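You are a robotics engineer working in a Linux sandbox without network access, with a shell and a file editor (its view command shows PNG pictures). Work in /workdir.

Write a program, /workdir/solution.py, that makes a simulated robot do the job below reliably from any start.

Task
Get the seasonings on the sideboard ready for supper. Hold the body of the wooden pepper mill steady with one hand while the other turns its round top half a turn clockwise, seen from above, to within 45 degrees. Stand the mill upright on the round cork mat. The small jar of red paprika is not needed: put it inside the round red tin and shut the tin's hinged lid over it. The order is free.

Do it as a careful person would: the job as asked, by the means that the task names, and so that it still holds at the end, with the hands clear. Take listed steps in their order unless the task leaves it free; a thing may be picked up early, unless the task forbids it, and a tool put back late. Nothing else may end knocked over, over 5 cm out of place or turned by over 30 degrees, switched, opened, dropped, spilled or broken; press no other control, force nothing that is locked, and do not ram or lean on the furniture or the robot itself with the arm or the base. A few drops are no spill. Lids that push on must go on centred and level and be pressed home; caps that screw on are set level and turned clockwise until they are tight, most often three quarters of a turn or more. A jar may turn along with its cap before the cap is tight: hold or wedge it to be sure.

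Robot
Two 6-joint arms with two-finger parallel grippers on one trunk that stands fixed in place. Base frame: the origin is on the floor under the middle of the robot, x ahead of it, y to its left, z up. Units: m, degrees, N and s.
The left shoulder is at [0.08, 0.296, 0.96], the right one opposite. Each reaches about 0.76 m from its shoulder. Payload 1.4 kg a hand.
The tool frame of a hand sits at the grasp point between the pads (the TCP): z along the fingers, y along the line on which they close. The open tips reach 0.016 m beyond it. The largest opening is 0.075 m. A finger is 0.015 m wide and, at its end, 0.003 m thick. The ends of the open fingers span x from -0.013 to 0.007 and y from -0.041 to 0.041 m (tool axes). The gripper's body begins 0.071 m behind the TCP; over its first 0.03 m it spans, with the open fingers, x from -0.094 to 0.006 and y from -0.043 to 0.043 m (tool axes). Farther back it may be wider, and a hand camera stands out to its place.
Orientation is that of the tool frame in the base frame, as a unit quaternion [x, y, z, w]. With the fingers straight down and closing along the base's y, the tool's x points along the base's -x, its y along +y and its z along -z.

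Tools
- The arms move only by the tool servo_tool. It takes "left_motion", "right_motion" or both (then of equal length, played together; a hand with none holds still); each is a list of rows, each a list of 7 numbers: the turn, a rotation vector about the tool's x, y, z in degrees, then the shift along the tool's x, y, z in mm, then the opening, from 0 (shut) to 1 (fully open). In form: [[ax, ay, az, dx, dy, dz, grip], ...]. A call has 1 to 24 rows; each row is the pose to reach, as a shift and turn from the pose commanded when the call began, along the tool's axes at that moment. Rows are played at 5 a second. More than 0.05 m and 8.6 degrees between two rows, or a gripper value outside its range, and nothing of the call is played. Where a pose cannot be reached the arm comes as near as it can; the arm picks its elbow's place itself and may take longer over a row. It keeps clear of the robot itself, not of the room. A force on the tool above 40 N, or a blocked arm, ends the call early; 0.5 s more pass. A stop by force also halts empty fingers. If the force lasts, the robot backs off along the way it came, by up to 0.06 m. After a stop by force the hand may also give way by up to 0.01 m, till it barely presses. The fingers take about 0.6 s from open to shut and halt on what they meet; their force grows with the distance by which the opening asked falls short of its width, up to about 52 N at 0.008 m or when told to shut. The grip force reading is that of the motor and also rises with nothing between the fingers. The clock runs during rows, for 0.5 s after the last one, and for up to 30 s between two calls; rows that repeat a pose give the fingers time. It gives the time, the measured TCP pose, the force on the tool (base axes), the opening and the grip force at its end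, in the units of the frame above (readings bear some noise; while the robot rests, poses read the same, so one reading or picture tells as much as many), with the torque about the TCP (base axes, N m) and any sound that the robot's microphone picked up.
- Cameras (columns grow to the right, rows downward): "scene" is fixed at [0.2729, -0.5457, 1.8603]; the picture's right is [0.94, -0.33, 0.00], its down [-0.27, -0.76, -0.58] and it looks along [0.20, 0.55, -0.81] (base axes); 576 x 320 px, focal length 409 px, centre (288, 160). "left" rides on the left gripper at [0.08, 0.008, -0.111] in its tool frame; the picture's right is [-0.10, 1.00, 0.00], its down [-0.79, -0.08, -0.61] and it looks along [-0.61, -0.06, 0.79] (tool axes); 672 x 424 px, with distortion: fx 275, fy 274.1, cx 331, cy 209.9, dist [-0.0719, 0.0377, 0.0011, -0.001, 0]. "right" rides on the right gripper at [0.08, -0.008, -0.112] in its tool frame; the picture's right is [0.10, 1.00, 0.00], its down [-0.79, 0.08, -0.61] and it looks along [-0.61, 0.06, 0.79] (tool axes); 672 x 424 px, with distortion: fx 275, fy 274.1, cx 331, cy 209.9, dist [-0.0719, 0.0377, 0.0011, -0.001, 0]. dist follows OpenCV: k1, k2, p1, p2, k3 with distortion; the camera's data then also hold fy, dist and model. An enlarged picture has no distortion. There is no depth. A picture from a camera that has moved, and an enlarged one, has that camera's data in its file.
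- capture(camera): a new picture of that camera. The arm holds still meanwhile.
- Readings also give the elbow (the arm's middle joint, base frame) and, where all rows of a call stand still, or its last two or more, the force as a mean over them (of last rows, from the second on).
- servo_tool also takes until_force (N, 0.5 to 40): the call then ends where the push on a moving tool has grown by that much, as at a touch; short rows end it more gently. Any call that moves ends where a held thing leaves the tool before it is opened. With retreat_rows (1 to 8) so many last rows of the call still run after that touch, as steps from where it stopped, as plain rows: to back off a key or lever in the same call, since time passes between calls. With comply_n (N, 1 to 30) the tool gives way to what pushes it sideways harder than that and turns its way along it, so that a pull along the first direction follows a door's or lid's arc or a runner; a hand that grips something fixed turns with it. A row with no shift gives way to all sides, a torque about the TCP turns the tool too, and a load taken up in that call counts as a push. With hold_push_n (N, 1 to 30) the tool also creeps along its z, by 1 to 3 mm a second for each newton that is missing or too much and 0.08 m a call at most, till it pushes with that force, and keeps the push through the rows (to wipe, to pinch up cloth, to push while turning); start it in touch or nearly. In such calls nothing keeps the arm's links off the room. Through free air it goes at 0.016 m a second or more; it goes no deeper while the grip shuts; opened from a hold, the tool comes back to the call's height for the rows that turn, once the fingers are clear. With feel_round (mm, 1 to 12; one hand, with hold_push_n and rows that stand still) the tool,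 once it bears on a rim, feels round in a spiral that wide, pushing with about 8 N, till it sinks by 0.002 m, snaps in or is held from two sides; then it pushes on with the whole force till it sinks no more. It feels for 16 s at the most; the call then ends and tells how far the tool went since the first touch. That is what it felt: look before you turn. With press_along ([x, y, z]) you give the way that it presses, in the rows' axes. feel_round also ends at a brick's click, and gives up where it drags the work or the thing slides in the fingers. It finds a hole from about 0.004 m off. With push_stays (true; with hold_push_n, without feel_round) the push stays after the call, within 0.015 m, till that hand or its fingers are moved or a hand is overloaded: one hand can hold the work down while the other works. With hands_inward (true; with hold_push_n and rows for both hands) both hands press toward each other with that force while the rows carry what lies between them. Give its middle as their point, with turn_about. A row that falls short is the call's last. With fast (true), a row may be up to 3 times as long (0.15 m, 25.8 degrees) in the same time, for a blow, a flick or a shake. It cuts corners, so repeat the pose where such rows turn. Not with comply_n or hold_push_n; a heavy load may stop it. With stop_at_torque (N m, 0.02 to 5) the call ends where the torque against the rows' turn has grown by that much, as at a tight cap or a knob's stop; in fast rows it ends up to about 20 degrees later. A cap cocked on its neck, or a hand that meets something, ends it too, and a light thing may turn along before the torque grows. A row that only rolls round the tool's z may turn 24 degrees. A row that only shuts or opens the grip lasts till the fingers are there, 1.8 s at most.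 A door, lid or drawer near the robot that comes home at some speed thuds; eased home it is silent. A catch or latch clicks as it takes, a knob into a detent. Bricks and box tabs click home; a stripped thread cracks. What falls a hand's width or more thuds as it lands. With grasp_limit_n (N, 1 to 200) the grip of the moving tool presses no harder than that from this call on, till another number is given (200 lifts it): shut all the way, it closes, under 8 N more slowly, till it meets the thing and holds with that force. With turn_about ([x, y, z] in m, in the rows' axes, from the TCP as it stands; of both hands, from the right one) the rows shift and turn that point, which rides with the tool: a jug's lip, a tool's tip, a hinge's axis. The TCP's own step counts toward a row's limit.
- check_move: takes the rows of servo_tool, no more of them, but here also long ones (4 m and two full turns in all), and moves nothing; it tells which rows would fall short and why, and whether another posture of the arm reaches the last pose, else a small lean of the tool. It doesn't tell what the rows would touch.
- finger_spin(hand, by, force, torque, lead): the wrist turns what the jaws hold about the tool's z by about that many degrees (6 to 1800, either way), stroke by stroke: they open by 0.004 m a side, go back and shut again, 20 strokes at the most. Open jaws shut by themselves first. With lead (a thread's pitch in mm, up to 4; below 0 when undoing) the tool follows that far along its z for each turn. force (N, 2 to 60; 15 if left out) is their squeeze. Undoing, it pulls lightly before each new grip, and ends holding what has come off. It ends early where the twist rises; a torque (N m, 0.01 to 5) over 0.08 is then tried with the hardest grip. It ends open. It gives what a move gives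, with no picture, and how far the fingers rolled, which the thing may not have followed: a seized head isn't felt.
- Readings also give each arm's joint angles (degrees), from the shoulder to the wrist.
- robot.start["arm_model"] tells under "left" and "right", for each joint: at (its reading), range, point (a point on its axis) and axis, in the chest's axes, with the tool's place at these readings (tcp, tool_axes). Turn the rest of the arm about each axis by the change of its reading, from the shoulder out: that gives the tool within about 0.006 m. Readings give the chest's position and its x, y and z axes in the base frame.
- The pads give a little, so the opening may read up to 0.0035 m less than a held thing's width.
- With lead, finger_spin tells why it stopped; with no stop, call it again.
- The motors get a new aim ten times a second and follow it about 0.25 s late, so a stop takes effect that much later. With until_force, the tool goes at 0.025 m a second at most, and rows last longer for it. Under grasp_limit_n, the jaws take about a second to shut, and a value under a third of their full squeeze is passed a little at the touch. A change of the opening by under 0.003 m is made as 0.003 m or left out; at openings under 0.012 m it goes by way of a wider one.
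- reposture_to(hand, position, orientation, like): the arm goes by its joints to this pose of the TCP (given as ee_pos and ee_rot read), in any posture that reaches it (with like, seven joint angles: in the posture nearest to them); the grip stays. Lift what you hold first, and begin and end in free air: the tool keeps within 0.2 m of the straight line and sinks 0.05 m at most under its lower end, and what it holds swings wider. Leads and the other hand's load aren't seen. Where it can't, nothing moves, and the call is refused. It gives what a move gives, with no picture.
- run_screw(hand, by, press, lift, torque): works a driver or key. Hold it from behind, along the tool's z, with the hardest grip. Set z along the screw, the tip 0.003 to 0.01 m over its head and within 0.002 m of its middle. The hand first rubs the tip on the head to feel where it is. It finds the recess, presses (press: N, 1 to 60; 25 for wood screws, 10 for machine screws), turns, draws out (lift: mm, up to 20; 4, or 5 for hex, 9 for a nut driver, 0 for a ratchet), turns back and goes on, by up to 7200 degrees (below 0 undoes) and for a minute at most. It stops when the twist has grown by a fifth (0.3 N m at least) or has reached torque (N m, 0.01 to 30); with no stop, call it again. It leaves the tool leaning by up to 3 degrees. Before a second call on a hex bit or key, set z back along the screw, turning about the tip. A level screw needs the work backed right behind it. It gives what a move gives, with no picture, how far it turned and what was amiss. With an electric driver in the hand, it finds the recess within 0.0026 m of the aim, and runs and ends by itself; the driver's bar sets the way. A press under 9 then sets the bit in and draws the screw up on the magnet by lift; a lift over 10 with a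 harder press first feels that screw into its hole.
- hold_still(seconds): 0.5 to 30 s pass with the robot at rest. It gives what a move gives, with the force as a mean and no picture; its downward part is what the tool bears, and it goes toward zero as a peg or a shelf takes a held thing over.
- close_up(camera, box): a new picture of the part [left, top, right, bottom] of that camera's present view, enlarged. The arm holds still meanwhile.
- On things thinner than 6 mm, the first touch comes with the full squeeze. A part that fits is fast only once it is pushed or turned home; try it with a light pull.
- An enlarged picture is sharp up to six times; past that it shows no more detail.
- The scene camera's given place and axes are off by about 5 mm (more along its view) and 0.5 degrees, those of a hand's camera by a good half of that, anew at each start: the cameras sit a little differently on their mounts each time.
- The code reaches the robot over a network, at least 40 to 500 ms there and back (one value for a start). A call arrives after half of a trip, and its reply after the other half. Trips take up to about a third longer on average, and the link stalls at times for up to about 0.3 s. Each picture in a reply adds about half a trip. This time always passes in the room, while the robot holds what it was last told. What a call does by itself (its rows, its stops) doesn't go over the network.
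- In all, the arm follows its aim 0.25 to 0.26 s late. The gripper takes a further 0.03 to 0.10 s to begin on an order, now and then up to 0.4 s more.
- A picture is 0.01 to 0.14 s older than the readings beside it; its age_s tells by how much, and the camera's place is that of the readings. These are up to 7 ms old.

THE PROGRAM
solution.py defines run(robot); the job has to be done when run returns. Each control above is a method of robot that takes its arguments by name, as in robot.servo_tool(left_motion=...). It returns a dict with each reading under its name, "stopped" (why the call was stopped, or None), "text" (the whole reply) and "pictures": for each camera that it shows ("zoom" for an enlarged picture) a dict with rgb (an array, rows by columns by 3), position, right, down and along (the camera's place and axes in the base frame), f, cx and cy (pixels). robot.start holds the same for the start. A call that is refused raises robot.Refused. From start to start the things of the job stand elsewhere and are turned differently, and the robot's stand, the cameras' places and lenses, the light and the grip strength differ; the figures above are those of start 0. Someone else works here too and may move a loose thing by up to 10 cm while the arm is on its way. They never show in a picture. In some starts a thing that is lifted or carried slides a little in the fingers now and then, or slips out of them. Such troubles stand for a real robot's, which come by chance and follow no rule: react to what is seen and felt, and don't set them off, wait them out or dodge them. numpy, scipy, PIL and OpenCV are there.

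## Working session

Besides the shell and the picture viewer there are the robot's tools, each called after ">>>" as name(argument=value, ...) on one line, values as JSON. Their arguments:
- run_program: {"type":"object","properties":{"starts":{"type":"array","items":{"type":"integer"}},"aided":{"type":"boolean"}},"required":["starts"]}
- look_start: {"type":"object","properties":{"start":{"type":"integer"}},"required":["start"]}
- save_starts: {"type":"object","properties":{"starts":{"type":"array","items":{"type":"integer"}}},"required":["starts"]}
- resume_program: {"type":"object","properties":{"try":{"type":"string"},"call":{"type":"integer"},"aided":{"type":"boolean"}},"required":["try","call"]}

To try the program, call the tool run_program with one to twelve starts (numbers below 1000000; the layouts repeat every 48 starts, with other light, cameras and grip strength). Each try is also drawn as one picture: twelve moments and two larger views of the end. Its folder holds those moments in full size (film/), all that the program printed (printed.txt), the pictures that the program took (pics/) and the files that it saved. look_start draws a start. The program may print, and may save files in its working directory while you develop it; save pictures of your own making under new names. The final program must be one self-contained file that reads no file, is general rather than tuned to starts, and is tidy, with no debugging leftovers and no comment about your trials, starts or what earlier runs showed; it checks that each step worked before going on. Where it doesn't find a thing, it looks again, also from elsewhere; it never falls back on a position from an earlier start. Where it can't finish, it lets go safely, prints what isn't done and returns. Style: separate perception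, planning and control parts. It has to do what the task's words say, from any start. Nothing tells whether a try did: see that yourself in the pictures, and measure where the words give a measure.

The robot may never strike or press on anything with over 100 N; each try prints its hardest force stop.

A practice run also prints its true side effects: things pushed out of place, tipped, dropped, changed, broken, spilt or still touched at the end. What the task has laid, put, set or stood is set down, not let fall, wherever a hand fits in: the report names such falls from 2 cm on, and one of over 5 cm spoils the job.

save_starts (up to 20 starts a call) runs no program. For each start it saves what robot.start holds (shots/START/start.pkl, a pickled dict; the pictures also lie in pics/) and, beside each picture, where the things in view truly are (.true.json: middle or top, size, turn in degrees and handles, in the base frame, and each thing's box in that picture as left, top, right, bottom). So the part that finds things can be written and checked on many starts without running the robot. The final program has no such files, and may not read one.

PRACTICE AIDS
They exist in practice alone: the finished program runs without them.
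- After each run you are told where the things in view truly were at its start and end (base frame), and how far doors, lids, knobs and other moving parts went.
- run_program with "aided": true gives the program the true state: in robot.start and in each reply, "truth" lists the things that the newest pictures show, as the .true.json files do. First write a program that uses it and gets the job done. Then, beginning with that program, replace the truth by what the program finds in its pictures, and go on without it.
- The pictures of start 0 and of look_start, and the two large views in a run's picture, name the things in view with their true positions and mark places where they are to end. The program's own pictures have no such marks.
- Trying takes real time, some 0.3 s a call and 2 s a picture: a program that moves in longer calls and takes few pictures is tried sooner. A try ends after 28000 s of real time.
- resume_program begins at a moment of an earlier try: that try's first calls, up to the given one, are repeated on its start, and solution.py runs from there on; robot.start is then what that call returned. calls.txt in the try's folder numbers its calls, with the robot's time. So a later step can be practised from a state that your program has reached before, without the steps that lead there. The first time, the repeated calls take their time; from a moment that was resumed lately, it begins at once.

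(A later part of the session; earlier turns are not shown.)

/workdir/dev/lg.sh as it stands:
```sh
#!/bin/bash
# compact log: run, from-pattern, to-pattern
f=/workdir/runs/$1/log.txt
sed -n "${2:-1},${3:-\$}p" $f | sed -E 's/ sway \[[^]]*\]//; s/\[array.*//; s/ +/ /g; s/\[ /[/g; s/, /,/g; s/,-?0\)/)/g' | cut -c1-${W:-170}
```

>>> run_program(starts=[295,310,325,303,293,319,333,288,308,300,327,316])

```text
start 295: the program ran to its end; ended at 362 s after 220 calls; force stops 0; side effects: none; picture: runs/026_start295/film.png
truly, at the start (base frame, m): pepper mill middle [0.621, 0.121, 0.963], turned -44.0 degrees; pepper mill top middle [0.621, 0.121, 1.013], turned to -0.0 degrees (shut 0.0, open 360.0); cork trivet middle [0.635, 0.483, 0.937], turned 14.0 degrees; paprika jar middle [0.685, -0.063, 0.967], turned 17.0 degrees; empty biscuits caddy middle [0.594, -0.235, 0.98], turned 109.0 degrees; empty biscuits caddy lid middle [0.502, -0.267, 1.101], turned to 105.0 degrees (shut 0.0, open 105.0); wine cooler dial middle [0.565, 0.507, 0.812], turned to 70.0 degrees (shut 0.0, open 140.0)
truly, at the end (base frame, m): pepper mill middle [0.632, 0.483, 0.977], turned -44.0 degrees; pepper mill top middle [0.632, 0.483, 1.027], turned to 173.7 degrees (shut 0.0, open 360.0); cork trivet middle [0.635, 0.483, 0.937], turned 14.0 degrees; empty biscuits caddy middle [0.593, -0.235, 0.98], turned 110.0 degrees; empty biscuits caddy lid middle [0.594, -0.234, 1.036], turned to -0.0 degrees (shut 0.0, open 105.0); wine cooler dial middle [0.565, 0.507, 0.812], turned to 70.0 degrees (shut 0.0, open 140.0); bunch of twigs middle [0.818, 0.219, 1.172], turned -89.0 degrees; radio volume dial middle [0.815, 0.552, 1.045], turned to 0.0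 degrees (shut 0.0, open 140.0)
truly, parts that move: pepper mill top turns from 0 (shut) to 360 (open) degrees: -0 at the start, -0.3 to 173.7 on the way, 173.7 at the end; empty biscuits caddy lid turns from 0 (shut) to 105 (open) degrees: 105 at the start, -0 to 105 on the way, -0 at the end; wine cooler dial turns from 0 (shut) to 140 (open) degrees: 70 at the start, 70 to 70 on the way, 70 at the end; radio volume dial turns from 0 (shut) to 140 (open) degrees: 0 at the start, 0 to 0 on the way, 0 at the end
turn_top: the mill is not to be seen
Done.

start 310: the program ran to its end; ended at 324 s after 192 calls; force stops 0; side effects: none; picture: runs/026_start310/film.png
truly, at the start (base frame, m): pepper mill middle [0.482, 0.036, 0.963], turned 145.0 degrees; pepper mill top middle [0.482, 0.036, 1.013], turned to 0.0 degrees (shut 0.0, open 360.0); cork trivet middle [0.466, 0.315, 0.937], turned 174.0 degrees; paprika jar middle [0.57, -0.014, 0.967], turned -143.0 degrees; empty biscuits caddy middle [0.459, -0.191, 0.98], turned -109.0 degrees; empty biscuits caddy lid middle [0.55, -0.223, 1.101], turned to 104.1 degrees (shut 0.0, open 105.0); wine cooler dial middle [0.415, 0.457, 0.812], turned to 70.0 degrees (shut 0.0, open 140.0); flared glass vase middle [0.65, -0.14, 1.03], turned -90.0 degrees
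truly, at the end (base frame, m): pepper mill middle [0.462, 0.319, 0.977], turned 145.0 degrees; pepper mill top middle [0.462, 0.319, 1.027], turned to 173.6 degrees (shut 0.0, open 360.0); cork trivet middle [0.466, 0.315, 0.937], turned 174.0 degrees; paprika jar middle [0.476, -0.181, 0.973], turned -131.0 degrees; empty biscuits caddy middle [0.459, -0.192, 0.98], turned -109.0 degrees; empty biscuits caddy lid middle [0.458, -0.191, 1.036], turned to -0.0 degrees (shut 0.0, open 105.0); wine cooler dial middle [0.415, 0.457, 0.812], turned to 70.0 degrees (shut 0.0, open 140.0); radio volume dial middle [0.665, 0.502, 1.045], turned to 0.0 degrees (shut 0.0, open 140.0); flared glass vase middle [0.65, -0.14, 1.03], turned -90.0 degrees
truly, parts that move: pepper mill top turns from 0 (shut) to 360 (open) degrees: 0 at the start, 0 to 173.6 on the way, 173.6 at the end; empty biscuits caddy lid turns from 0 (shut) to 105 (open) degrees: 104.1 at the start, -0 to 104.1 on the way, -0 at the end; wine cooler dial turns from 0 (shut) to 140 (open) degrees: 70 at the start, 70 to 70 on the way, 70 at the end; radio volume dial turns from 0 (shut) to 140 (open) degrees: 0 at the start, 0 to 0 on the way, 0 at the end
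stow_jar: the right hand was stopped: stopped in row 5 (right hand): the held thing left the tool; the commanded pose is now the measured one
Done.

start 325: the program ran to its end; ended at 248 s after 168 calls; force stops 0; side effects: none; picture: runs/026_start325/film.png
truly, at the start (base frame, m): pepper mill middle [0.519, 0.036, 0.963], turned -166.0 degrees; pepper mill top middle [0.519, 0.036, 1.013], turned to -0.0 degrees (shut 0.0, open 360.0); cork trivet middle [0.577, 0.226, 0.937], turned -55.0 degrees; paprika jar middle [0.503, -0.056, 0.967], turned -17.0 degrees; empty biscuits caddy middle [0.547, -0.248, 0.98], turned -95.0 degrees; empty biscuits caddy lid middle [0.644, -0.256, 1.101], turned to 105.0 degrees (shut 0.0, open 105.0)
truly, at the end (base frame, m): pepper mill middle [0.573, 0.226, 0.977], turned -165.0 degrees; pepper mill top middle [0.573, 0.226, 1.027], turned to 171.8 degrees (shut 0.0, open 360.0); cork trivet middle [0.577, 0.226, 0.937], turned -55.0 degrees; empty biscuits caddy middle [0.547, -0.248, 0.98], turned -95.0 degrees; empty biscuits caddy lid middle [0.546, -0.248, 1.036], turned to -0.0 degrees (shut 0.0, open 105.0); wine cooler dial middle [0.515, 0.457, 0.812], turned to 70.0 degrees (shut 0.0, open 140.0); flared glass vase middle [0.75, -0.14, 1.03], turned -90.0 degrees; radio volume dial middle [0.765, 0.502, 1.045], turned to 0.0 degrees (shut 0.0, open 140.0)
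truly, parts that move: pepper mill top turns from 0 (shut) to 360 (open) degrees: -0 at the start, -0 to 171.8 on the way, 171.8 at the end; empty biscuits caddy lid turns from 0 (shut) to 105 (open) degrees: 105 at the start, -0 to 105 on the way, -0 at the end; radio volume dial turns from 0 (shut) to 140 (open) degrees: 0 at the start, 0 to 0 on the way, 0 at the end; wine cooler dial turns from 0 (shut) to 140 (open) degrees: 70 at the start, 70 to 70 on the way, 70 at the end
Done.

start 303: the program ran to its end; ended at 331 s after 193 calls; force stops 0; side effects: none; picture: runs/026_start303/film.png
truly, at the start (base frame, m): pepper mill middle [0.564, 0.179, 0.963], turned 108.0 degrees; pepper mill top middle [0.564, 0.179, 1.013], turned to -0.0 degrees (shut 0.0, open 360.0); cork trivet middle [0.594, 0.471, 0.937], turned 86.0 degrees; paprika jar middle [0.587, -0.049, 0.967], turned 74.0 degrees; empty biscuits caddy middle [0.574, -0.247, 0.98], turned -156.0 degrees; empty biscuits caddy lid middle [0.613, -0.336, 1.101], turned to 105.0 degrees (shut 0.0, open 105.0); wine cooler dial middle [0.515, 0.507, 0.812], turned to 70.0 degrees (shut 0.0, open 140.0); wire bottle carrier middle [0.82, 0.225, 1.104], turned -90.0 degrees
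truly, at the end (base frame, m): pepper mill middle [0.59, 0.472, 0.977], turned 109.0 degrees; pepper mill top middle [0.59, 0.472, 1.027], turned to 175.4 degrees (shut 0.0, open 360.0); cork trivet middle [0.594, 0.471, 0.937], turned 86.0 degrees; empty biscuits caddy middle [0.574, -0.247, 0.98], turned -156.0 degrees; empty biscuits caddy lid middle [0.574, -0.246, 1.036], turned to -0.0 degrees (shut 0.0, open 105.0); wine cooler dial middle [0.515, 0.507, 0.812], turned to 70.0 degrees (shut 0.0, open 140.0); bunch of twigs middle [0.768, 0.219, 1.172], turned -89.0 degrees
truly, parts that move: pepper mill top turns from 0 (shut) to 360 (open) degrees: -0 at the start, -0.2 to 175.4 on the way, 175.4 at the end; empty biscuits caddy lid turns from 0 (shut) to 105 (open) degrees: 105 at the start, -0 to 105 on the way, -0 at the end; wine cooler dial turns from 0 (shut) to 140 (open) degrees: 70 at the start, 70 to 70 on the way, 70 at the end; radio volume dial turns from 0 (shut) to 140 (open) degrees: 0 at the start, 0 to 0 on the way, 0 at the end
stow_jar: the right hand was stopped: stopped in row 11 (right hand): the held thing left the tool; the commanded pose is now the measured one
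Done.

start 293: the program ran to its end; ended at 335 s after 194 calls; force stops 0; side effects: none; picture: runs/026_start293/film.png
truly, at the start (base frame, m): pepper mill middle [0.526, 0.155, 0.963], turned 111.0 degrees; pepper mill top middle [0.526, 0.155, 1.013], turned to -0.0 degrees (shut 0.0, open 360.0); cork trivet middle [0.473, 0.405, 0.937], turned 61.0 degrees; paprika jar middle [0.579, -0.019, 0.967], turned 18.0 degrees; empty biscuits caddy middle [0.444, -0.241, 0.98], turned 90.0 degrees; empty biscuits caddy lid middle [0.347, -0.241, 1.101], turned to 105.0 degrees (shut 0.0, open 105.0); wine cooler dial middle [0.415, 0.457, 0.812], turned to 70.0 degrees (shut 0.0, open 140.0); wire bottle carrier middle [0.72, 0.175, 1.104], turned -90.0 degrees; flared glass vase middle [0.65, -0.14, 1.03], turned -90.0 degrees
truly, at the end (base frame, m): pepper mill middle [0.471, 0.405, 0.977], turned 112.0 degrees; pepper mill top middle [0.471, 0.405, 1.027], turned to 178.0 degrees (shut 0.0, open 360.0); cork trivet middle [0.473, 0.405, 0.937], turned 61.0 degrees; empty biscuits caddy middle [0.443, -0.238, 0.98], turned 90.0 degrees; empty biscuits caddy lid middle [0.444, -0.238, 1.036], turned to -0.0 degrees (shut 0.0, open 105.0); wine cooler dial middle [0.415, 0.457, 0.812], turned to 70.0 degrees (shut 0.0, open 140.0); flared glass vase middle [0.65, -0.14, 1.03], turned -90.0 degrees; radio volume dial middle [0.665, 0.502, 1.045], turned to 0.0 degrees (shut 0.0, open 140.0)
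truly, parts that move: pepper mill top turns from 0 (shut) to 360 (open) degrees: -0 at the start, -0.2 to 178 on the way, 178 at the end; empty biscuits caddy lid turns from 0 (shut) to 105 (open) degrees: 105 at the start, -0 to 105 on the way, -0 at the end; wine cooler dial turns from 0 (shut) to 140 (open) degrees: 70 at the start, 70 to 70 on the way, 70 at the end; radio volume dial turns from 0 (shut) to 140 (open) degrees: 0 at the start, 0 to 0 on the way, 0 at the end
Done.

start 319: the program ran to its end; ended at 339 s after 219 calls; force stops 0; side effects: none; picture: runs/026_start319/film.png
truly, at the start (base frame, m): pepper mill middle [0.718, -0.008, 0.963], turned 30.0 degrees; pepper mill top middle [0.718, -0.008, 1.013], turned to -0.0 degrees (shut 0.0, open 360.0); cork trivet middle [0.615, 0.315, 0.937], turned -26.0 degrees; paprika jar middle [0.627, 0.012, 0.967], turned -4.0 degrees; empty biscuits caddy middle [0.612, -0.28, 0.98], turned -24.0 degrees; empty biscuits caddy lid middle [0.651, -0.191, 1.101], turned to 105.0 degrees (shut 0.0, open 105.0); flared glass vase middle [0.8, -0.14, 1.03], turned -90.0 degrees
truly, at the end (base frame, m): pepper mill middle [0.612, 0.315, 0.977], turned 17.0 degrees; pepper mill top middle [0.612, 0.315, 1.027], turned to 171.9 degrees (shut 0.0, open 360.0); cork trivet middle [0.615, 0.315, 0.937], turned -26.0 degrees; empty biscuits caddy middle [0.612, -0.28, 0.98], turned -24.0 degrees; empty biscuits caddy lid middle [0.612, -0.281, 1.036], turned to -0.0 degrees (shut 0.0, open 105.0); wine cooler dial middle [0.565, 0.457, 0.812], turned to 70.0 degrees (shut 0.0, open 140.0); radio volume dial middle [0.815, 0.502, 1.045], turned to 0.0 degrees (shut 0.0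, open 140.0); flared glass vase middle [0.8, -0.14, 1.03], turned -90.0 degrees
truly, parts that move: pepper mill top turns from 0 (shut) to 360 (open) degrees: -0 at the start, -0 to 171.9 on the way, 171.9 at the end; empty biscuits caddy lid turns from 0 (shut) to 105 (open) degrees: 105 at the start, -0 to 105 on the way, -0 at the end; radio volume dial turns from 0 (shut) to 140 (open) degrees: 0 at the start, 0 to 0 on the way, 0 at the end; wine cooler dial turns from 0 (shut) to 140 (open) degrees: 70 at the start, 70 to 70 on the way, 70 at the end
Done.

start 333: the program ran to its end; ended at 365 s after 212 calls; force stops 0; side effects: none; picture: runs/026_start333/film.png
truly, at the start (base frame, m): pepper mill middle [0.658, 0.082, 0.963], turned -111.0 degrees; pepper mill top middle [0.658, 0.082, 1.013], turned to 0.0 degrees (shut 0.0, open 360.0); cork trivet middle [0.586, 0.497, 0.937], turned 102.0 degrees; paprika jar middle [0.565, 0.067, 0.967], turned 148.0 degrees; empty biscuits caddy middle [0.559, -0.176, 0.98], turned 135.0 degrees; empty biscuits caddy lid middle [0.49, -0.245, 1.101], turned to 105.0 degrees (shut 0.0, open 105.0); wine cooler dial middle [0.515, 0.507, 0.812], turned to 70.0 degrees (shut 0.0, open 140.0)
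truly, at the end (base frame, m): pepper mill middle [0.585, 0.495, 0.977], turned -110.0 degrees; pepper mill top middle [0.585, 0.495, 1.027], turned to 174.0 degrees (shut 0.0, open 360.0); cork trivet middle [0.586, 0.497, 0.937], turned 102.0 degrees; empty biscuits caddy middle [0.559, -0.176, 0.98], turned 135.0 degrees; empty biscuits caddy lid middle [0.559, -0.175, 1.036], turned to -0.0 degrees (shut 0.0, open 105.0); wine cooler dial middle [0.515, 0.507, 0.812], turned to 70.0 degrees (shut 0.0, open 140.0); bunch of twigs middle [0.768, 0.219, 1.172], turned -89.0 degrees
truly, parts that move: pepper mill top turns from 0 (shut) to 360 (open) degrees: 0 at the start, -0.4 to 174 on the way, 174 at the end; empty biscuits caddy lid turns from 0 (shut) to 105 (open) degrees: 105 at the start, -0 to 105 on the way, -0 at the end; wine cooler dial turns from 0 (shut) to 140 (open) degrees: 70 at the start, 70 to 70 on the way, 70 at the end; radio volume dial turns from 0 (shut) to 140 (open) degrees: 0 at the start, 0 to 0 on the way, 0 at the end
Done.

start 288: the program ran to its end; ended at 290 s after 182 calls; force stops 0; side effects: none; picture: runs/026_start288/film.png
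truly, at the start (base frame, m): pepper mill middle [0.444, 0.166, 0.963], turned -25.0 degrees; pepper mill top middle [0.444, 0.166, 1.013], turned to 0.0 degrees (shut 0.0, open 360.0); cork trivet middle [0.483, 0.334, 0.937], turned 167.0 degrees; paprika jar middle [0.569, 0.001, 0.967], turned -93.0 degrees; empty biscuits caddy middle [0.468, -0.256, 0.98], turned -130.0 degrees; empty biscuits caddy lid middle [0.543, -0.318, 1.101], turned to 105.0 degrees (shut 0.0, open 105.0); wine cooler dial middle [0.415, 0.457, 0.812], turned to 70.0 degrees (shut 0.0, open 140.0); wire bottle carrier middle [0.72, 0.175, 1.104], turned -90.0 degrees
truly, at the end (base frame, m): pepper mill middle [0.483, 0.332, 0.977], turned -27.0 degrees; pepper mill top middle [0.483, 0.332, 1.027], turned to 177.8 degrees (shut 0.0, open 360.0); cork trivet middle [0.483, 0.334, 0.937], turned 167.0 degrees; paprika jar middle [0.549, -0.292, 0.973], turned -104.0 degrees; empty biscuits caddy middle [0.542, -0.29, 0.98], turned -137.0 degrees; empty biscuits caddy lid middle [0.541, -0.289, 1.036], turned to -0.0 degrees (shut 0.0, open 105.0); wine cooler dial middle [0.415, 0.457, 0.812], turned to 70.0 degrees (shut 0.0, open 140.0); flared glass vase middle [0.65, -0.14, 1.03], turned -90.0 degrees; radio volume dial middle [0.665, 0.502, 1.045], turned to 0.0 degrees (shut 0.0, open 140.0)
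truly, parts that move: pepper mill top turns from 0 (shut) to 360 (open) degrees: 0 at the start, 0 to 177.8 on the way, 177.8 at the end; empty biscuits caddy lid turns from 0 (shut) to 105 (open) degrees: 105 at the start, -0 to 105 on the way, -0 at the end; wine cooler dial turns from 0 (shut) to 140 (open) degrees: 70 at the start, 70 to 70 on the way, 70 at the end; radio volume dial turns from 0 (shut) to 140 (open) degrees: 0 at the start, 0 to 0 on the way, 0 at the end
Done.

start 308: the program ran to its end; ended at 320 s after 207 calls; force stops 0; side effects: none; picture: runs/026_start308/film.png
truly, at the start (base frame, m): pepper mill middle [0.651, 0.057, 0.963], turned 87.0 degrees; pepper mill top middle [0.651, 0.057, 1.013], turned to -0.0 degrees (shut 0.0, open 360.0); cork trivet middle [0.583, 0.454, 0.937], turned -154.0 degrees; paprika jar middle [0.573, 0.133, 0.967], turned 171.0 degrees; empty biscuits caddy middle [0.551, -0.149, 0.98], turned 163.0 degrees; empty biscuits caddy lid middle [0.522, -0.242, 1.101], turned to 105.0 degrees (shut 0.0, open 105.0); wine cooler dial middle [0.515, 0.507, 0.812], turned to 70.0 degrees (shut 0.0, open 140.0); flared glass vase middle [0.75, -0.09, 1.03], turned -90.0 degrees; wire bottle carrier middle [0.82, 0.225, 1.104], turned -90.0 degrees
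truly, at the end (base frame, m): pepper mill middle [0.581, 0.454, 0.977], turned 87.0 degrees; pepper mill top middle [0.581, 0.454, 1.027], turned to 168.4 degrees (shut 0.0, open 360.0); cork trivet middle [0.583, 0.454, 0.937], turned -154.0 degrees; empty biscuits caddy middle [0.551, -0.149, 0.98], turned 163.0 degrees; empty biscuits caddy lid middle [0.551, -0.148, 1.036], turned to -0.0 degrees (shut 0.0, open 105.0); wine cooler dial middle [0.515, 0.507, 0.812], turned to 70.0 degrees (shut 0.0, open 140.0)
truly, parts that move: pepper mill top turns from 0 (shut) to 360 (open) degrees: -0 at the start, -0.5 to 168.4 on the way, 168.4 at the end; empty biscuits caddy lid turns from 0 (shut) to 105 (open) degrees: 105 at the start, -0 to 105 on the way, -0 at the end; wine cooler dial turns from 0 (shut) to 140 (open) degrees: 70 at the start, 70 to 70 on the way, 70 at the end; radio volume dial turns from 0 (shut) to 140 (open) degrees: 0 at the start, 0 to 0 on the way, 0 at the end
Done.

start 300: the program ran to its end; ended at 543 s after 240 calls; force stops 0; side effects: none; picture: runs/026_start300/film.png
truly, at the start (base frame, m): pepper mill middle [0.601, 0.208, 0.963], turned 152.0 degrees; pepper mill top middle [0.601, 0.208, 1.013], turned to 0.0 degrees (shut 0.0, open 360.0); cork trivet middle [0.571, 0.36, 0.937], turned 88.0 degrees; paprika jar middle [0.658, 0.104, 0.967], turned -177.0 degrees; empty biscuits caddy middle [0.541, -0.148, 0.98], turned 92.0 degrees; empty biscuits caddy lid middle [0.444, -0.151, 1.101], turned to 105.0 degrees (shut 0.0, open 105.0); wine cooler dial middle [0.515, 0.557, 0.812], turned to 70.0 degrees (shut 0.0, open 140.0)
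truly, at the end (base frame, m): pepper mill middle [0.568, 0.359, 0.977], turned 162.0 degrees; pepper mill top middle [0.568, 0.359, 1.027], turned to 174.5 degrees (shut 0.0, open 360.0); cork trivet middle [0.571, 0.36, 0.937], turned 88.0 degrees; empty biscuits caddy middle [0.54, -0.15, 0.98], turned 91.0 degrees; empty biscuits caddy lid middle [0.541, -0.15, 1.036], turned to -0.0 degrees (shut 0.0, open 105.0); wine cooler dial middle [0.515, 0.557, 0.812], turned to 70.0 degrees (shut 0.0, open 140.0); bunch of twigs middle [0.768, 0.269, 1.172], turned -89.0 degrees
truly, parts that move: pepper mill top turns from 0 (shut) to 360 (open) degrees: 0 at the start, -0.1 to 174.5 on the way, 174.5 at the end; empty biscuits caddy lid turns from 0 (shut) to 105 (open) degrees: 105 at the start, -0 to 105 on the way, -0 at the end; wine cooler dial turns from 0 (shut) to 140 (open) degrees: 70 at the start, 70 to 70 on the way, 70 at the end; radio volume dial turns from 0 (shut) to 140 (open) degrees: 0 at the start, 0 to 0 on the way, 0 at the end
stow_jar: something is not where it was
stow_jar: there is too little room to carry the jar
Done.

start 327: the program ran to its end; ended at 294 s after 206 calls; force stops 0; side effects: none; picture: runs/026_start327/film.png
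truly, at the start (base frame, m): pepper mill middle [0.673, 0.12, 0.963], turned -172.0 degrees; pepper mill top middle [0.673, 0.12, 1.013], turned to 0.0 degrees (shut 0.0, open 360.0); cork trivet middle [0.639, 0.288, 0.937], turned 163.0 degrees; paprika jar middle [0.605, 0.016, 0.967], turned -24.0 degrees; empty biscuits caddy middle [0.615, -0.346, 0.98], turned 125.0 degrees; empty biscuits caddy lid middle [0.535, -0.402, 1.101], turned to 105.0 degrees (shut 0.0, open 105.0); flared glass vase middle [0.8, -0.19, 1.03], turned -90.0 degrees
truly, at the end (base frame, m): pepper mill middle [0.636, 0.286, 0.977], turned -169.0 degrees; pepper mill top middle [0.636, 0.286, 1.027], turned to 171.9 degrees (shut 0.0, open 360.0); cork trivet middle [0.639, 0.288, 0.937], turned 163.0 degrees; empty biscuits caddy middle [0.615, -0.346, 0.98], turned 125.0 degrees; empty biscuits caddy lid middle [0.615, -0.346, 1.036], turned to -0.0 degrees (shut 0.0, open 105.0); wine cooler dial middle [0.565, 0.407, 0.812], turned to 70.0 degrees (shut 0.0, open 140.0); flared glass vase middle [0.8, -0.19, 1.03], turned -90.0 degrees; radio volume dial middle [0.815, 0.452, 1.045], turned to 0.0 degrees (shut 0.0, open 140.0)
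truly, parts that move: pepper mill top turns from 0 (shut) to 360 (open) degrees: 0 at the start, -0.4 to 171.9 on the way, 171.9 at the end; empty biscuits caddy lid turns from 0 (shut) to 105 (open) degrees: 105 at the start, -0 to 105 on the way, -0 at the end; radio volume dial turns from 0 (shut) to 140 (open) degrees: 0 at the start, 0 to 0 on the way, 0 at the end; wine cooler dial turns from 0 (shut) to 140 (open) degrees: 70 at the start, 70 to 70 on the way, 70 at the end
Done.

start 316: the program ran to its end; ended at 325 s after 197 calls; force stops 0; side effects: none; picture: runs/026_start316/film.png
truly, at the start (base frame, m): pepper mill middle [0.597, -0.037, 0.963], turned -34.0 degrees; pepper mill top middle [0.597, -0.037, 1.013], turned to 0.0 degrees (shut 0.0, open 360.0); cork trivet middle [0.592, 0.262, 0.937], turned 178.0 degrees; paprika jar middle [0.585, -0.121, 0.967], turned 129.0 degrees; empty biscuits caddy middle [0.585, -0.308, 0.98], turned 79.0 degrees; empty biscuits caddy lid middle [0.489, -0.29, 1.101], turned to 105.0 degrees (shut 0.0, open 105.0); wine cooler dial middle [0.515, 0.457, 0.812], turned to 70.0 degrees (shut 0.0, open 140.0); radio volume dial middle [0.765, 0.502, 1.045], turned to 0.0 degrees (shut 0.0, open 140.0)
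truly, at the end (base frame, m): pepper mill middle [0.588, 0.264, 0.977], turned -28.0 degrees; pepper mill top middle [0.588, 0.264, 1.027], turned to 176.5 degrees (shut 0.0, open 360.0); cork trivet middle [0.592, 0.262, 0.937], turned 178.0 degrees; empty biscuits caddy middle [0.584, -0.308, 0.98], turned 79.0 degrees; empty biscuits caddy lid middle [0.585, -0.308, 1.036], turned to -0.0 degrees (shut 0.0, open 105.0); wine cooler dial middle [0.515, 0.457, 0.812], turned to 70.0 degrees (shut 0.0, open 140.0); flared glass vase middle [0.75, -0.14, 1.03], turned -90.0 degrees; radio volume dial middle [0.765, 0.502, 1.045], turned to 0.0 degrees (shut 0.0, open 140.0)
truly, parts that move: pepper mill top turns from 0 (shut) to 360 (open) degrees: 0 at the start, 0 to 176.5 on the way, 176.5 at the end; empty biscuits caddy lid turns from 0 (shut) to 105 (open) degrees: 105 at the start, -0 to 105 on the way, -0 at the end; wine cooler dial turns from 0 (shut) to 140 (open) degrees: 70 at the start, 70 to 70 on the way, 70 at the end; radio volume dial turns from 0 (shut) to 140 (open) degrees: 0 at the start, 0 to 0 on the way, 0 at the end
Done.
```

```bash
cd /workdir; n=$(grep -n "not to be seen" runs/026_start295/log.txt | head -1 | cut -d: -f1); dev/lg.sh 026_start295 $((n-45)) $((n+25))
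```

```text
== stow_jar None turned 0 
 see 21 right ['lid'] tin*(597,-240) mat(641,482) mill(626,118) lid105 | chi1 lid 0.75/0.2 tin 1.00/0.4
 see 22 left ['lid'] tin*(597,-240) mat*(641,482) mill*(626,118) lid*105 | chi0 mill 0.90/1.0 lid 0.85/0.6 tin 0.92/1.0 mat 1.00/0.4
 plan_lid right margin 18.7 5.6s {'swing': [604,-186,1072,-48,6,-70]}
 t98 r 2 [604,-228,1113,-30,29,-2] lag [-3.2 -0.5 6.2] [-0.2 -0.6 0.3] w66.7 F [6.5 1.7 3.6] 
 plan_path right margin 17.2 0.7s {}
 plan_path right margin 17.2 0.6s {}
 t106 r 30 [435,-192,1155,-43,26,26] lag [0.7 -0.7 0.8] [0.2 0. -0.4] w66.7 F [-1.4 -3.1 -3.6] 
 see 23 right ['lid'] tin(597,-240) mat(642,482) mill(626,118) lid*105 | chi4 lid 0.89/1.0 tin 0.99/0.2
 t110 r 6 [474,-228,1127,-44,26,26] lag [0.4 -2.3 2.4] [0.4 -0.2 -0.1] w66.7 F [3.2 4.3 2.4] 
 t117 r 28 [605,-188,1079,-47,6,-69] lag [-0.3 1.8 -6.2] [-1. 0.7 -0.3] w38.1 F [-6.4 -3.5 0.9] 
 t119 r 6 [572,-152,1079,-48,6,-70] lag [-0.9 2.8 -1.7] [-0.4 -0.1 0. ] w38.1 F [-5. -6.9 -1.6] {'heard': 'thud'}
 plan_path right margin 17.9 1.1s {}
 t128 r 32 [424,-328,1077,33,40,0] lag [-0.5 -2. 2.6] [-0. 0. 0.2] w38.1 F [-5. 2.8 -4.7] 
 see 24 left ['lid'] tin*(596,-240) mat*(642,482) mill*(626,118) lid*0 | chi0 mill 0.91/1.0 lid 0.01/1.0 tin 0.60/1.0 mat 1.00/0.4
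== shut_lid None turned 0 
 see 25 left ['mill'] tin*(596,-239) mat*(642,482) mill*(626,118) lid*0 | chi0 mill 0.91/1.0 lid 0.77/1.0 tin 0.90/0.6 mat 1.00/0.5
 plan_turning left margin -7.1 3.8s {'foot': [626.0,118.0,930.0],'angles': [-39.0,3.0,67.0,6.0]}
 plan_turning right margin 9.6 1.0s {'foot': [626.0,118.0,930.0],'angles': [22.0,0.0,-25.0,45.0]}
 t136 r 2 [425,-328,1078,33,40,0] lag [-0.9 -1.8 2.1] [-0. 0.1 0.3] w75.1 F [-0.5 0.7 -0.9] 
 plan_path right margin 15.0 0.0s {}
 t141 r 20 [520,-15,983,24,11,0] lag [3.3 0.8 1.7] [0.5 -0.3 -0.1] w75.1 F [-4.5 -4.5 -0.4] 
 see 26 right ['mill'] tin(596,-239) mat*(642,482) mill*(625,118) lid0 | chi3 tin 0.86/0.1 lid 0.63/0.1 mill 0.62/0.6 mat 0.90/0.3
 plan_path right margin 15.0 0.0s {}
 t144 r 6 [555,86,955,22,1,0] lag [0.7 4.3 -0.5] [-0.1 -0.7 -0.1] w75.1 F [-6. -7. 3.1] 
 see 27 right ['mill'] tin(596,-239) mat(642,482) mill(625,118) lid0 | chi0 
 see 28 left ['mill'] tin(596,-239) mat*(642,482) mill*(625,118) lid*0 | chi0 mill 0.90/1.0 lid 0.81/0.6 mat 1.00/0.5
 t148 r 3 [578,101,957,22,-1,1] lag [4.1 -0.2 -5. ] [-1. 0.3 -0.1] w75.1 F [-6.3 -4.6 0.3] 
 see 29 right ['mill'] tin(596,-239) mat(642,482) mill(625,118) lid0 | chi0 
 see 30 left ['mill'] tin(596,-239) mat*(642,482) mill*(625,117) lid*0 | chi0 mill 0.90/0.8 lid 0.96/0.3 mat 1.00/0.5
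 t151 r 4 [617,116,955,22,-1,1] lag [3.4 -0.6 -6.4] [-0.9 0.4 0. ] w75.1 F [-8.5 -6. 0.9] 
 t152 r 1 [621,116,948,21,0,0] lag [3.3 -0.7 -5.2] [-0.6 0.5 0.1] w75.1 F [-8.3 -5.5 0.9] 
 t153 r 2 [621,116,949,21,0,0] lag [2.7 -0.6 -5.8] [-0.6 0.5 0.1] w51.0 F [-5.2 -4.4 0.9] 
 t154 l 2 [425,332,1082,-33,40,0] lag [-1.2 -0.3 -0.3] [-0.2 0.1 -0.2] w65.9 F [1.5 1.3 1.2] 
 plan_path left margin 20.6 1.9s {}
 t160 l 14 [547,203,1095,-9,38,-24] lag [2. -2.4 0.5] [-0.1 0.4 0.5] w65.9 F [-4.8 1.5 -3.4] 
 see 31 left ['mill'] tin(595,-239) mat*(641,482) mill*(626,119) lid0 | chi1 mill 0.96/0.4 mat 0.99/0.5
 plan_path left margin 20.5 0.0s {}
 t164 l 7 [579,125,1065,-10,45,-1] lag [-0.2 0.5 -3.5] [0.7 0.6 -0.3] w65.9 F [-10.9 4.5 -7.2] 
 see 32 left ['mill'] tin(596,-239) mat(641,482) mill*(625,119) lid0 | chi0 mill 0.95/0.3
 t166 l 2 [592,123,1046,-10,46,0] lag [3.5 0.8 -2.1] [0.2 -0.3 -0.3] w65.9 F [-8.2 3. -4. ] 
 see 33 left ['mill'] tin(596,-239) mat(641,482) mill(625,119) lid0 | chi0 mill 0.32/0.3
 see 34 right ['mill'] tin(596,-239) mat(641,482) mill(625,119) lid0 | chi0 
 see 35 scene ['mill'] tin(596,-240) mat(641,482) mill(625,119) lid*0 | chi1 lid 0.97/0.4 mill 0.93/0.2 mat 0.98/0.2 sway 
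 see 36 scene ['mill'] tin*(597,-240) mat*(640,482) mill(625,119) lid*0 | chi0 lid 0.86/1.0 tin 0.98/0.5 mill 0.92/0.2 mat 1.00/0.3 sway 
== turn_top Trouble('the mill is not to be seen') turned 0 
 t170 l 2 [583,124,1055,-10,46,0] lag [-4.3 1.2 6.3] [0.1 -0.4 -0.2] w65.9 F [5.9 -1.9 1.9] 
 plan_path left margin 18.5 1.9s {}
 t176 l 13 [428,331,1080,-33,41,0] lag [-4.5 -1.1 -0.2] [-0.4 -0.4 -0.5] w65.9 F [4.8 -0.1 1.7] 
 t177 r 2 [621,116,949,22,0,0] lag [2.2 -0.9 -5.9] [-0.6 0.5 0. ] w75.1 F [-4.2 -2.4 0.3] 
 t179 r 7 [562,90,941,22,1,0] lag [-3.5 -0.9 7.2] [0. -0.6 -0.1] w75.1 F [5. 4.1 -0.5] 
 plan_path right margin 2.9 0.0s {}
 t185 r 25 [424,-329,1078,33,40,0] lag [0.4 -0.7 2.2] [0.1 -0. 0.2] w75.1 F [-1.6 2.6 -2.3] 
== clear_hands None turned 0 
 see 37 left ['mill'] tin*(597,-240) mat*(641,482) mill*(626,119) lid*0 | chi0 mill 0.90/1.0 lid 0.78/1.0 tin 0.91/0.7 mat 1.00/0.5
 plan_turning left margin -6.4 7.4s {'foot': [626.0,119.0,930.0],'angles': [-37.0,0.0,66.0,7.0]}
 plan_turning right margin 9.6 1.9s {'foot': [626.0,119.0,930.0],'angles': [22.0,0.0,-25.0,45.0]}
 plan_path right margin 15.0 0.0s {}
 t201 r 20 [520,-17,982,25,11,0] lag [2.8 3.2 2.6] [0.4 -0.6 -0.3] w75.1 F [-1.4 -1. -1. ] 
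 see 38 right ['mill'] tin(597,-240) mat(641,482) mill*(625,119) lid0 | chi1 tin 0.83/0.1 lid 0.72/0.1 mill 0.62/0.6 mat 0.94/0.2
 plan_path right margin 15.0 0.0s {}
 t205 r 6 [554,88,955,22,0,0] lag [1.4 2.7 -1.6] [-0.1 -0.5 0.1] w75.1 F [-0.5 -1.8 0.5] 
 see 39 right ['mill'] tin(597,-240) mat(641,482) mill(625,119) lid0 | chi0 
 see 40 left ['mill'] tin(597,-240) mat*(641,482) mill*(625,119) lid*0 | chi0 mill 0.87/1.0 lid 0.88/0.6 mat 1.00/0.5
 t209 r 3 [579,102,958,22,-1,1] lag [2.6 -0.9 -5.7] [-0.8 0.3 -0. ] w75.1 F [-5.1 -5.3 1.6] 
 see 41 right ['mill'] tin(597,-240) mat(641,482) mill(625,119) lid0 | chi0 
 see 42 left ['mill'] tin(597,-240) mat*(641,482) mill*(626,119) lid*0 | chi0 mill 0.87/0.8 lid 0.89/0.3 mat 1.00/0.5
 t212 r 4 [619,119,955,21,-1,1] lag [1.5 -2.5 -6.3] [-0.8 0.3 0.1] w75.1 F [-9.7 -7.3 1.9] 
 t213 r 1 [622,116,949,22,0,0] lag [-0. -1.1 -5.7] [-0.9 0.2 0.2] w75.1 F [-5.4 -4.2 1.5] 
 t214 r 2 [622,116,949,22,0,0] lag [-0.2 -0.9 -5.9] [-0.5 0.4 0.2] w51.0 F [-3.3 -3. 1. ] 
 plan_path left margin 19.4 2.1s {}
```

```bash
cd /workdir; dev/lg.sh 026_start300 20 120 | grep -v "^ t[0-9]* [lr] [12] "
```

```text
 edge 486 0.0 decor 277 (1.61)
== survey None turned 0 
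 see 5 right ['tin'] tin*(546,-150) mat*(577,360) mill*(607,208) jar(665,103) lid*105 | chi0 lid 0.86/0.6 tin 0.95/0.8 mill 0.87/1.0 mat 0.97/0.8
 see 6 left ['jar'] tin*(546,-150) mat*(577,360) mill*(607,208) jar*(665,103) lid*105 | chi1 mill 0.96/1.0 jar 0.87/1.0 lid 0.95/1.0 tin 0.93/0.9 mat 1.00/0.7
 plan_carry left margin 7.8 6.6s {'pick': [664,103,998,-7,25,0],'put': [563,-175,1007,-56,24,0]}
 plan_carry right margin 6.3 6.6s {'pick': [661,101,997,28,18,0],'put': [558,-126,1009,65,25,0]}
 plan_carry right margin 15.1 1.5s {'pick': [546,50,990,36,44,0],'put': [559,-131,999,57,45,0]}
 plan_carry left margin 20.0 1.1s {'pick': [665,103,990,4,26,0],'put': [546,50,990,4,26,0]}
 plan_path left margin 30.4 1.1s {}
 t52 l 15 [525,135,1022,-7,27,5] lag [2.3 -3.2 0.7] [-0.2 -0.2 0.2] w75.0 F [-2.9 3.4 0.2] 
 see 7 left ['jar'] tin*(546,-150) mat(577,360) mill*(673,169) jar*(664,103) lid105 | chi1 mill -0.00/0.9 jar 0.89/1.0 tin 0.85/0.4 mat 1.00/0.2
== stow_jar Trouble('something is not where it was') turned 0 
 plan_path left margin 76.0 0.0s {}
 t58 l 14 [375,329,1078,-33,40,0] lag [1. 0.9 2.1] [0.1 -0.1 -0. ] w75.0 F [-2.7 -4.3 -5.6] 
== clear_hands None turned 0 
 see 8 right ['tin'] tin*(546,-150) mat*(576,360) mill*(673,169) jar(664,103) lid*105 | chi0 lid 0.85/0.6 tin 0.98/0.8 mill 0.85/0.3 mat 0.99/1.0
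 see 9 left ['jar'] tin*(546,-150) mat*(576,360) mill*(674,169) jar*(664,103) lid*105 | chi0 mill 0.93/1.0 jar 0.89/1.0 lid 0.95/1.0 tin 0.93/0.9 mat 0.99/0.8
 plan_carry left margin 2.9 6.0s {'pick': [662,102,998,22,29,0],'put': [551,-155,1008,-49,32,0]}
 plan_carry right margin 3.8 5.7s {'pick': [660,100,997,30,19,0],'put': [557,-127,1008,63,22,0]}
 plan_carry right margin 15.4 1.4s {'pick': [546,50,990,36,44,0],'put': [557,-131,999,58,45,0]}
 plan_carry left margin 1.6 4.1s {'pick': [664,103,990,33,20,0],'put': [546,50,990,20,20,0]}
 plan_carry right margin 4.8 4.2s {'pick': [659,100,994,29,19,0],'put': [541,47,994,29,19,0]}
 plan_carry right margin 14.6 1.4s {'pick': [586,10,990,15,42,0],'put': [556,-128,999,65,43,0]}
 plan_carry left margin 1.6 4.1s {'pick': [664,103,990,33,20,0],'put': [586,10,990,8,20,0]}
 plan_carry right margin 4.9 4.0s {'pick': [659,100,995,29,19,0],'put': [580,9,995,8,19,0]}
 plan_carry right margin 14.4 1.5s {'pick': [546,100,990,38,39,0],'put': [557,-127,1000,64,42,0]}
 plan_carry left margin 1.6 4.4s {'pick': [664,103,990,33,20,0],'put': [546,100,990,30,20,0]}
 plan_carry right margin 4.8 4.1s {'pick': [659,100,993,29,19,0],'put': [541,97,993,29,19,0]}
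 plan_carry left margin 5.3 5.9s {'pick': [546,150,991,-24,27,0],'put': [563,-173,1000,-54,26,0]}
 plan_carry right margin 12.3 1.5s {'pick': [546,150,990,38,32,0],'put': [558,-123,1000,66,36,0]}
 plan_carry left margin 1.6 4.2s {'pick': [664,103,990,33,20,0],'put': [546,150,990,33,20,0]}
 plan_carry right margin 4.8 3.9s {'pick': [659,100,990,29,20,0],'put': [541,147,990,32,20,0]}
== stow_jar NoRoom('there is too little room to carry the jar') turned 0 
== clear_hands None turned 0 
 see 10 left ['mill'] tin*(546,-150) mat*(576,360) mill*(674,169) jar*(664,103) lid*105 | chi1 mill 0.93/1.0 jar 0.88/1.0 lid 0.92/1.0 tin 0.93/0.9 mat 0.99/0.8
 plan_turning left margin -43.5 1.1s {'foot': [674.0,169.0,930.0],'angles': [-70.0,15.0,37.0,5.0]}
 plan_turning right margin -27.1 1.1s {'foot': [674.0,169.0,930.0],'angles': [1.0,0.0,-22.0,30.0]}
 plan_turning left margin 10.5 1.0s {'foot': [532.0,44.0,930.0],'angles': [-19.0,0.0,32.0,46.0]}
 plan_turning right margin 13.8 1.0s {'foot': [548.0,196.0,930.0],'angles': [44.0,0.0,-40.0,57.0]}
 plan_carry left margin 8.6 1.2s {'pick': [674,169,972,-43,34,0],'put': [548,196,972,-43,34,0]}
 plan_carry right margin -2.9 3.9s {'pick': [663,161,1015,37,6,0],'put': [538,188,1015,37,6,0]}
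 plan_path left margin 17.1 0.0s {}
 t105 l 8 [531,256,1017,-40,37,-1] lag [4.7 -0.2 2.8] [0.1 -0.6 -0.1] w69.0 F [-5.7 1. -2.1] 
 see 11 left ['mill'] tin*(545,-150) mat*(576,360) mill*(673,169) jar*(664,103) lid*105 | chi4 mill 0.89/1.0 jar 0.75/1.0 lid 0.92/1.0 tin 0.86/1.0 mat 1.00/0.4
 plan_path left margin 17.1 0.0s {}
 t109 l 5 [619,218,988,-43,34,0] lag [2.8 -2.7 -1.1] [-0.2 0. -0.4] w69.0 F [-7.9 0.4 -1.9] 
 see 12 left ['mill'] tin*(545,-149) mat(575,360) mill*(673,169) jar*(663,103) lid105 | chi1 mill 0.85/1.0 jar 0.73/0.7 tin 0.82/0.8 lid 0.67/0.2 mat 1.00/0.2
 t113 l 3 [641,199,985,-43,33,1] lag [1.2 -1.3 -4.5] [-0. 0.9 0.1] w69.0 F [-8.6 1.2 -2.1] 
 see 13 left ['mill'] tin*(545,-149) mat(575,360) mill*(673,169) jar*(663,103) lid105 | chi0 mill 0.84/1.0 jar 0.72/0.7 tin 0.86/0.6 mat 0.52/0.0
 t116 l 4 [671,171,977,-43,33,1] lag [1.1 -2.1 -4.9] [-0.1 0.8 0.1] w69.0 F [-9.4 0.8 -1.9] 
 t121 l 3 [666,172,975,-44,36,-2] lag [3.4 0.2 18. ] [-0.4 -2.4 -0.3] w50.7 F [-5.1 -0.4 -3.9] 
 see 14 left ['mill'] tin*(545,-149) mat(576,360) mill*(666,171,5) jar*(664,103) lid105 | chi1 mill 0.99/0.5 jar 0.90/0.4 tin 0.84/0.5 tilt 3
 plan_put left margin 20.0 0.5s {'put': [548,197,973,-43,33,0]}
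 plan_path left margin 11.9 2.0s {}
 t129 l 6 [620,185,983,-37,38,-1] lag [4. -3.7 20.4] [-0.5 -3.1 -0.2] w50.7 F [12.2 0. 0.6] 
 see 15 left ['mill'] tin*(545,-149) mat(576,360) mill*(616,186,10) jar(664,103) lid105 | chi1 mill 1.00/0.5 jar 0.95/0.2 tin 0.86/0.6 mat 1.00/0.1 tilt 6
 t135 l 7 [548,198,978,-43,34,-1] lag [3. -1.4 15.4] [-0.6 -3. -0.6] w50.7 F [8.8 -0.2 -0.3] 
 see 16 left ['mill'] tin*(546,-149) mat(576,360) mill*(547,197,4) jar(664,103) lid*105 | chi3 mill 0.98/0.4 tin 0.81/1.0 lid 0.88/1.0 mat 0.96/0.2 tilt 1
 plan_put left margin 20.0 0.5s {'put': [547,197,973,-43,34,0]}
 t145 l 7 [498,245,986,-43,33,0] lag [-2. 0.4 1.6] [-0.1 0.1 -0.3] w74.7 F [5.1 0.2 0.8] 
 see 17 left ['mill'] tin*(546,-148) mat*(576,360) mill*(548,196) jar(664,103) lid*105 | chi1 mill 0.84/1.0 lid 0.96/1.0 tin 0.85/0.8 mat 0.99/0.4
 plan_turning left margin 2.2 8.3s {'foot': [548.0,196.0,930.0],'angles': [-52.0,3.0,65.0,16.0]}
 plan_turning right margin 13.8 2.1s {'foot': [548.0,196.0,930.0],'angles': [43.0,0.0,-41.0,57.0]}
 plan_path left margin 32.7 0.0s {}
 t160 l 9 [376,332,1076,-34,40,-1] lag [-0.1 -1.1 3.4] [0.1 -0.7 0. ] w74.7 F [2.4 1.2 -0.1] 
 plan_path right margin 15.1 2.1s {}
 t170 r 30 [451,58,981,37,-1,-9] lag [1. 3.4 -3.7] [-0.1 0.6 0.2] w75.0 F [-3.5 -5.1 0.9] 
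 see 18 right ['mill'] tin(546,-149) mat*(575,360) mill*(547,196) jar*(663,103) lid105 | chi5 mill 0.73/0.7 jar 0.87/0.4 mat 0.81/0.3
 plan_path right margin 15.1 0.0s {}
 t175 r 5 [493,140,961,42,0,0] lag [-0.3 5.4 -6.1] [-0. 0.7 0.3] w75.0 F [-3.9 -4.7 1.2] 
 see 19 right ['mill'] tin(546,-149) mat(575,360) mill*(547,196) jar(663,103) lid105 | chi1 mill 0.91/0.5 mat 0.81/0.1
 t179 r 3 [511,160,959,43,0,0] lag [1.6 4.2 -6.8] [-0.2 0.7 0.2] w75.0 F [-5. -6.4 1.5] 
 see 20 right ['mill'] tin(546,-149) mat(575,360) mill(547,196) jar(663,103) lid105 | chi0 mill 0.99/0.2
 see 21 left ['mill'] tin(546,-149) mat*(575,360) mill*(547,196) jar(663,103) lid*105 | chi1 mill 0.93/0.9 lid 0.91/0.4 mat 0.99/0.8
 t182 r 4 [542,190,956,43,0,0] lag [1.4 2.2 -6.9] [-0.1 0.7 0.1] w75.0 F [-8. -7.9 1.6] 
 plan_path left margin 24.5 2.1s {}
 t193 l 7 [457,275,1094,-31,48,-10] lag [1.3 -2. -1.1] [-0.1 0.6 0.3] w65.7 F [-1.8 1.6 -1.8] 
 see 22 left ['mill'] tin*(546,-149) mat*(576,360) mill*(546,197) jar*(663,103) lid105 | chi1 mill 0.81/0.5 jar 0.86/0.4 lid 0.94/0.1 tin 0.85/0.3 mat 1.00/0.6
 plan_path left margin 24.7 1.9s {}
 t199 l 6 [511,213,1071,-25,56,0] lag [2.4 -1.4 -1.5] [0.1 0.5 -0.1] w65.7 F [-8.2 1.7 -6.1] 
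 see 23 left ['mill'] tin*(545,-149) mat*(576,360) mill*(546,197) jar*(663,104) lid105 | chi0 mill 0.97/0.5 jar 0.87/0.7 tin 0.83/0.3 mat 1.00/0.4
 see 24 left ['mill'] tin*(546,-149) mat*(576,360) mill*(546,197) jar*(663,104) lid105 | chi0 mill 0.97/0.5 jar 0.86/0.6 tin 0.88/0.3 mat 1.00/0.4
 t206 l 3 [540,202,1026,-26,56,0] lag [1.5 -3.2 -6.8] [0.2 0.6 0.2] w65.7 F [3. 0.3 3. ] 
 t211 l 7 [543,200,1018,-55,57,0] lag [1.1 -2.1 -4.9] [0.3 0.4 -1.2] w48.6 F [-5.7 0.3 -0.3] 
 t215 l 7 [543,198,1008,-26,58,-1] lag [-0.5 -2.3 5.3] [0. -0.7 0.2] w65.7 F [2.7 1. 0.6] 
```

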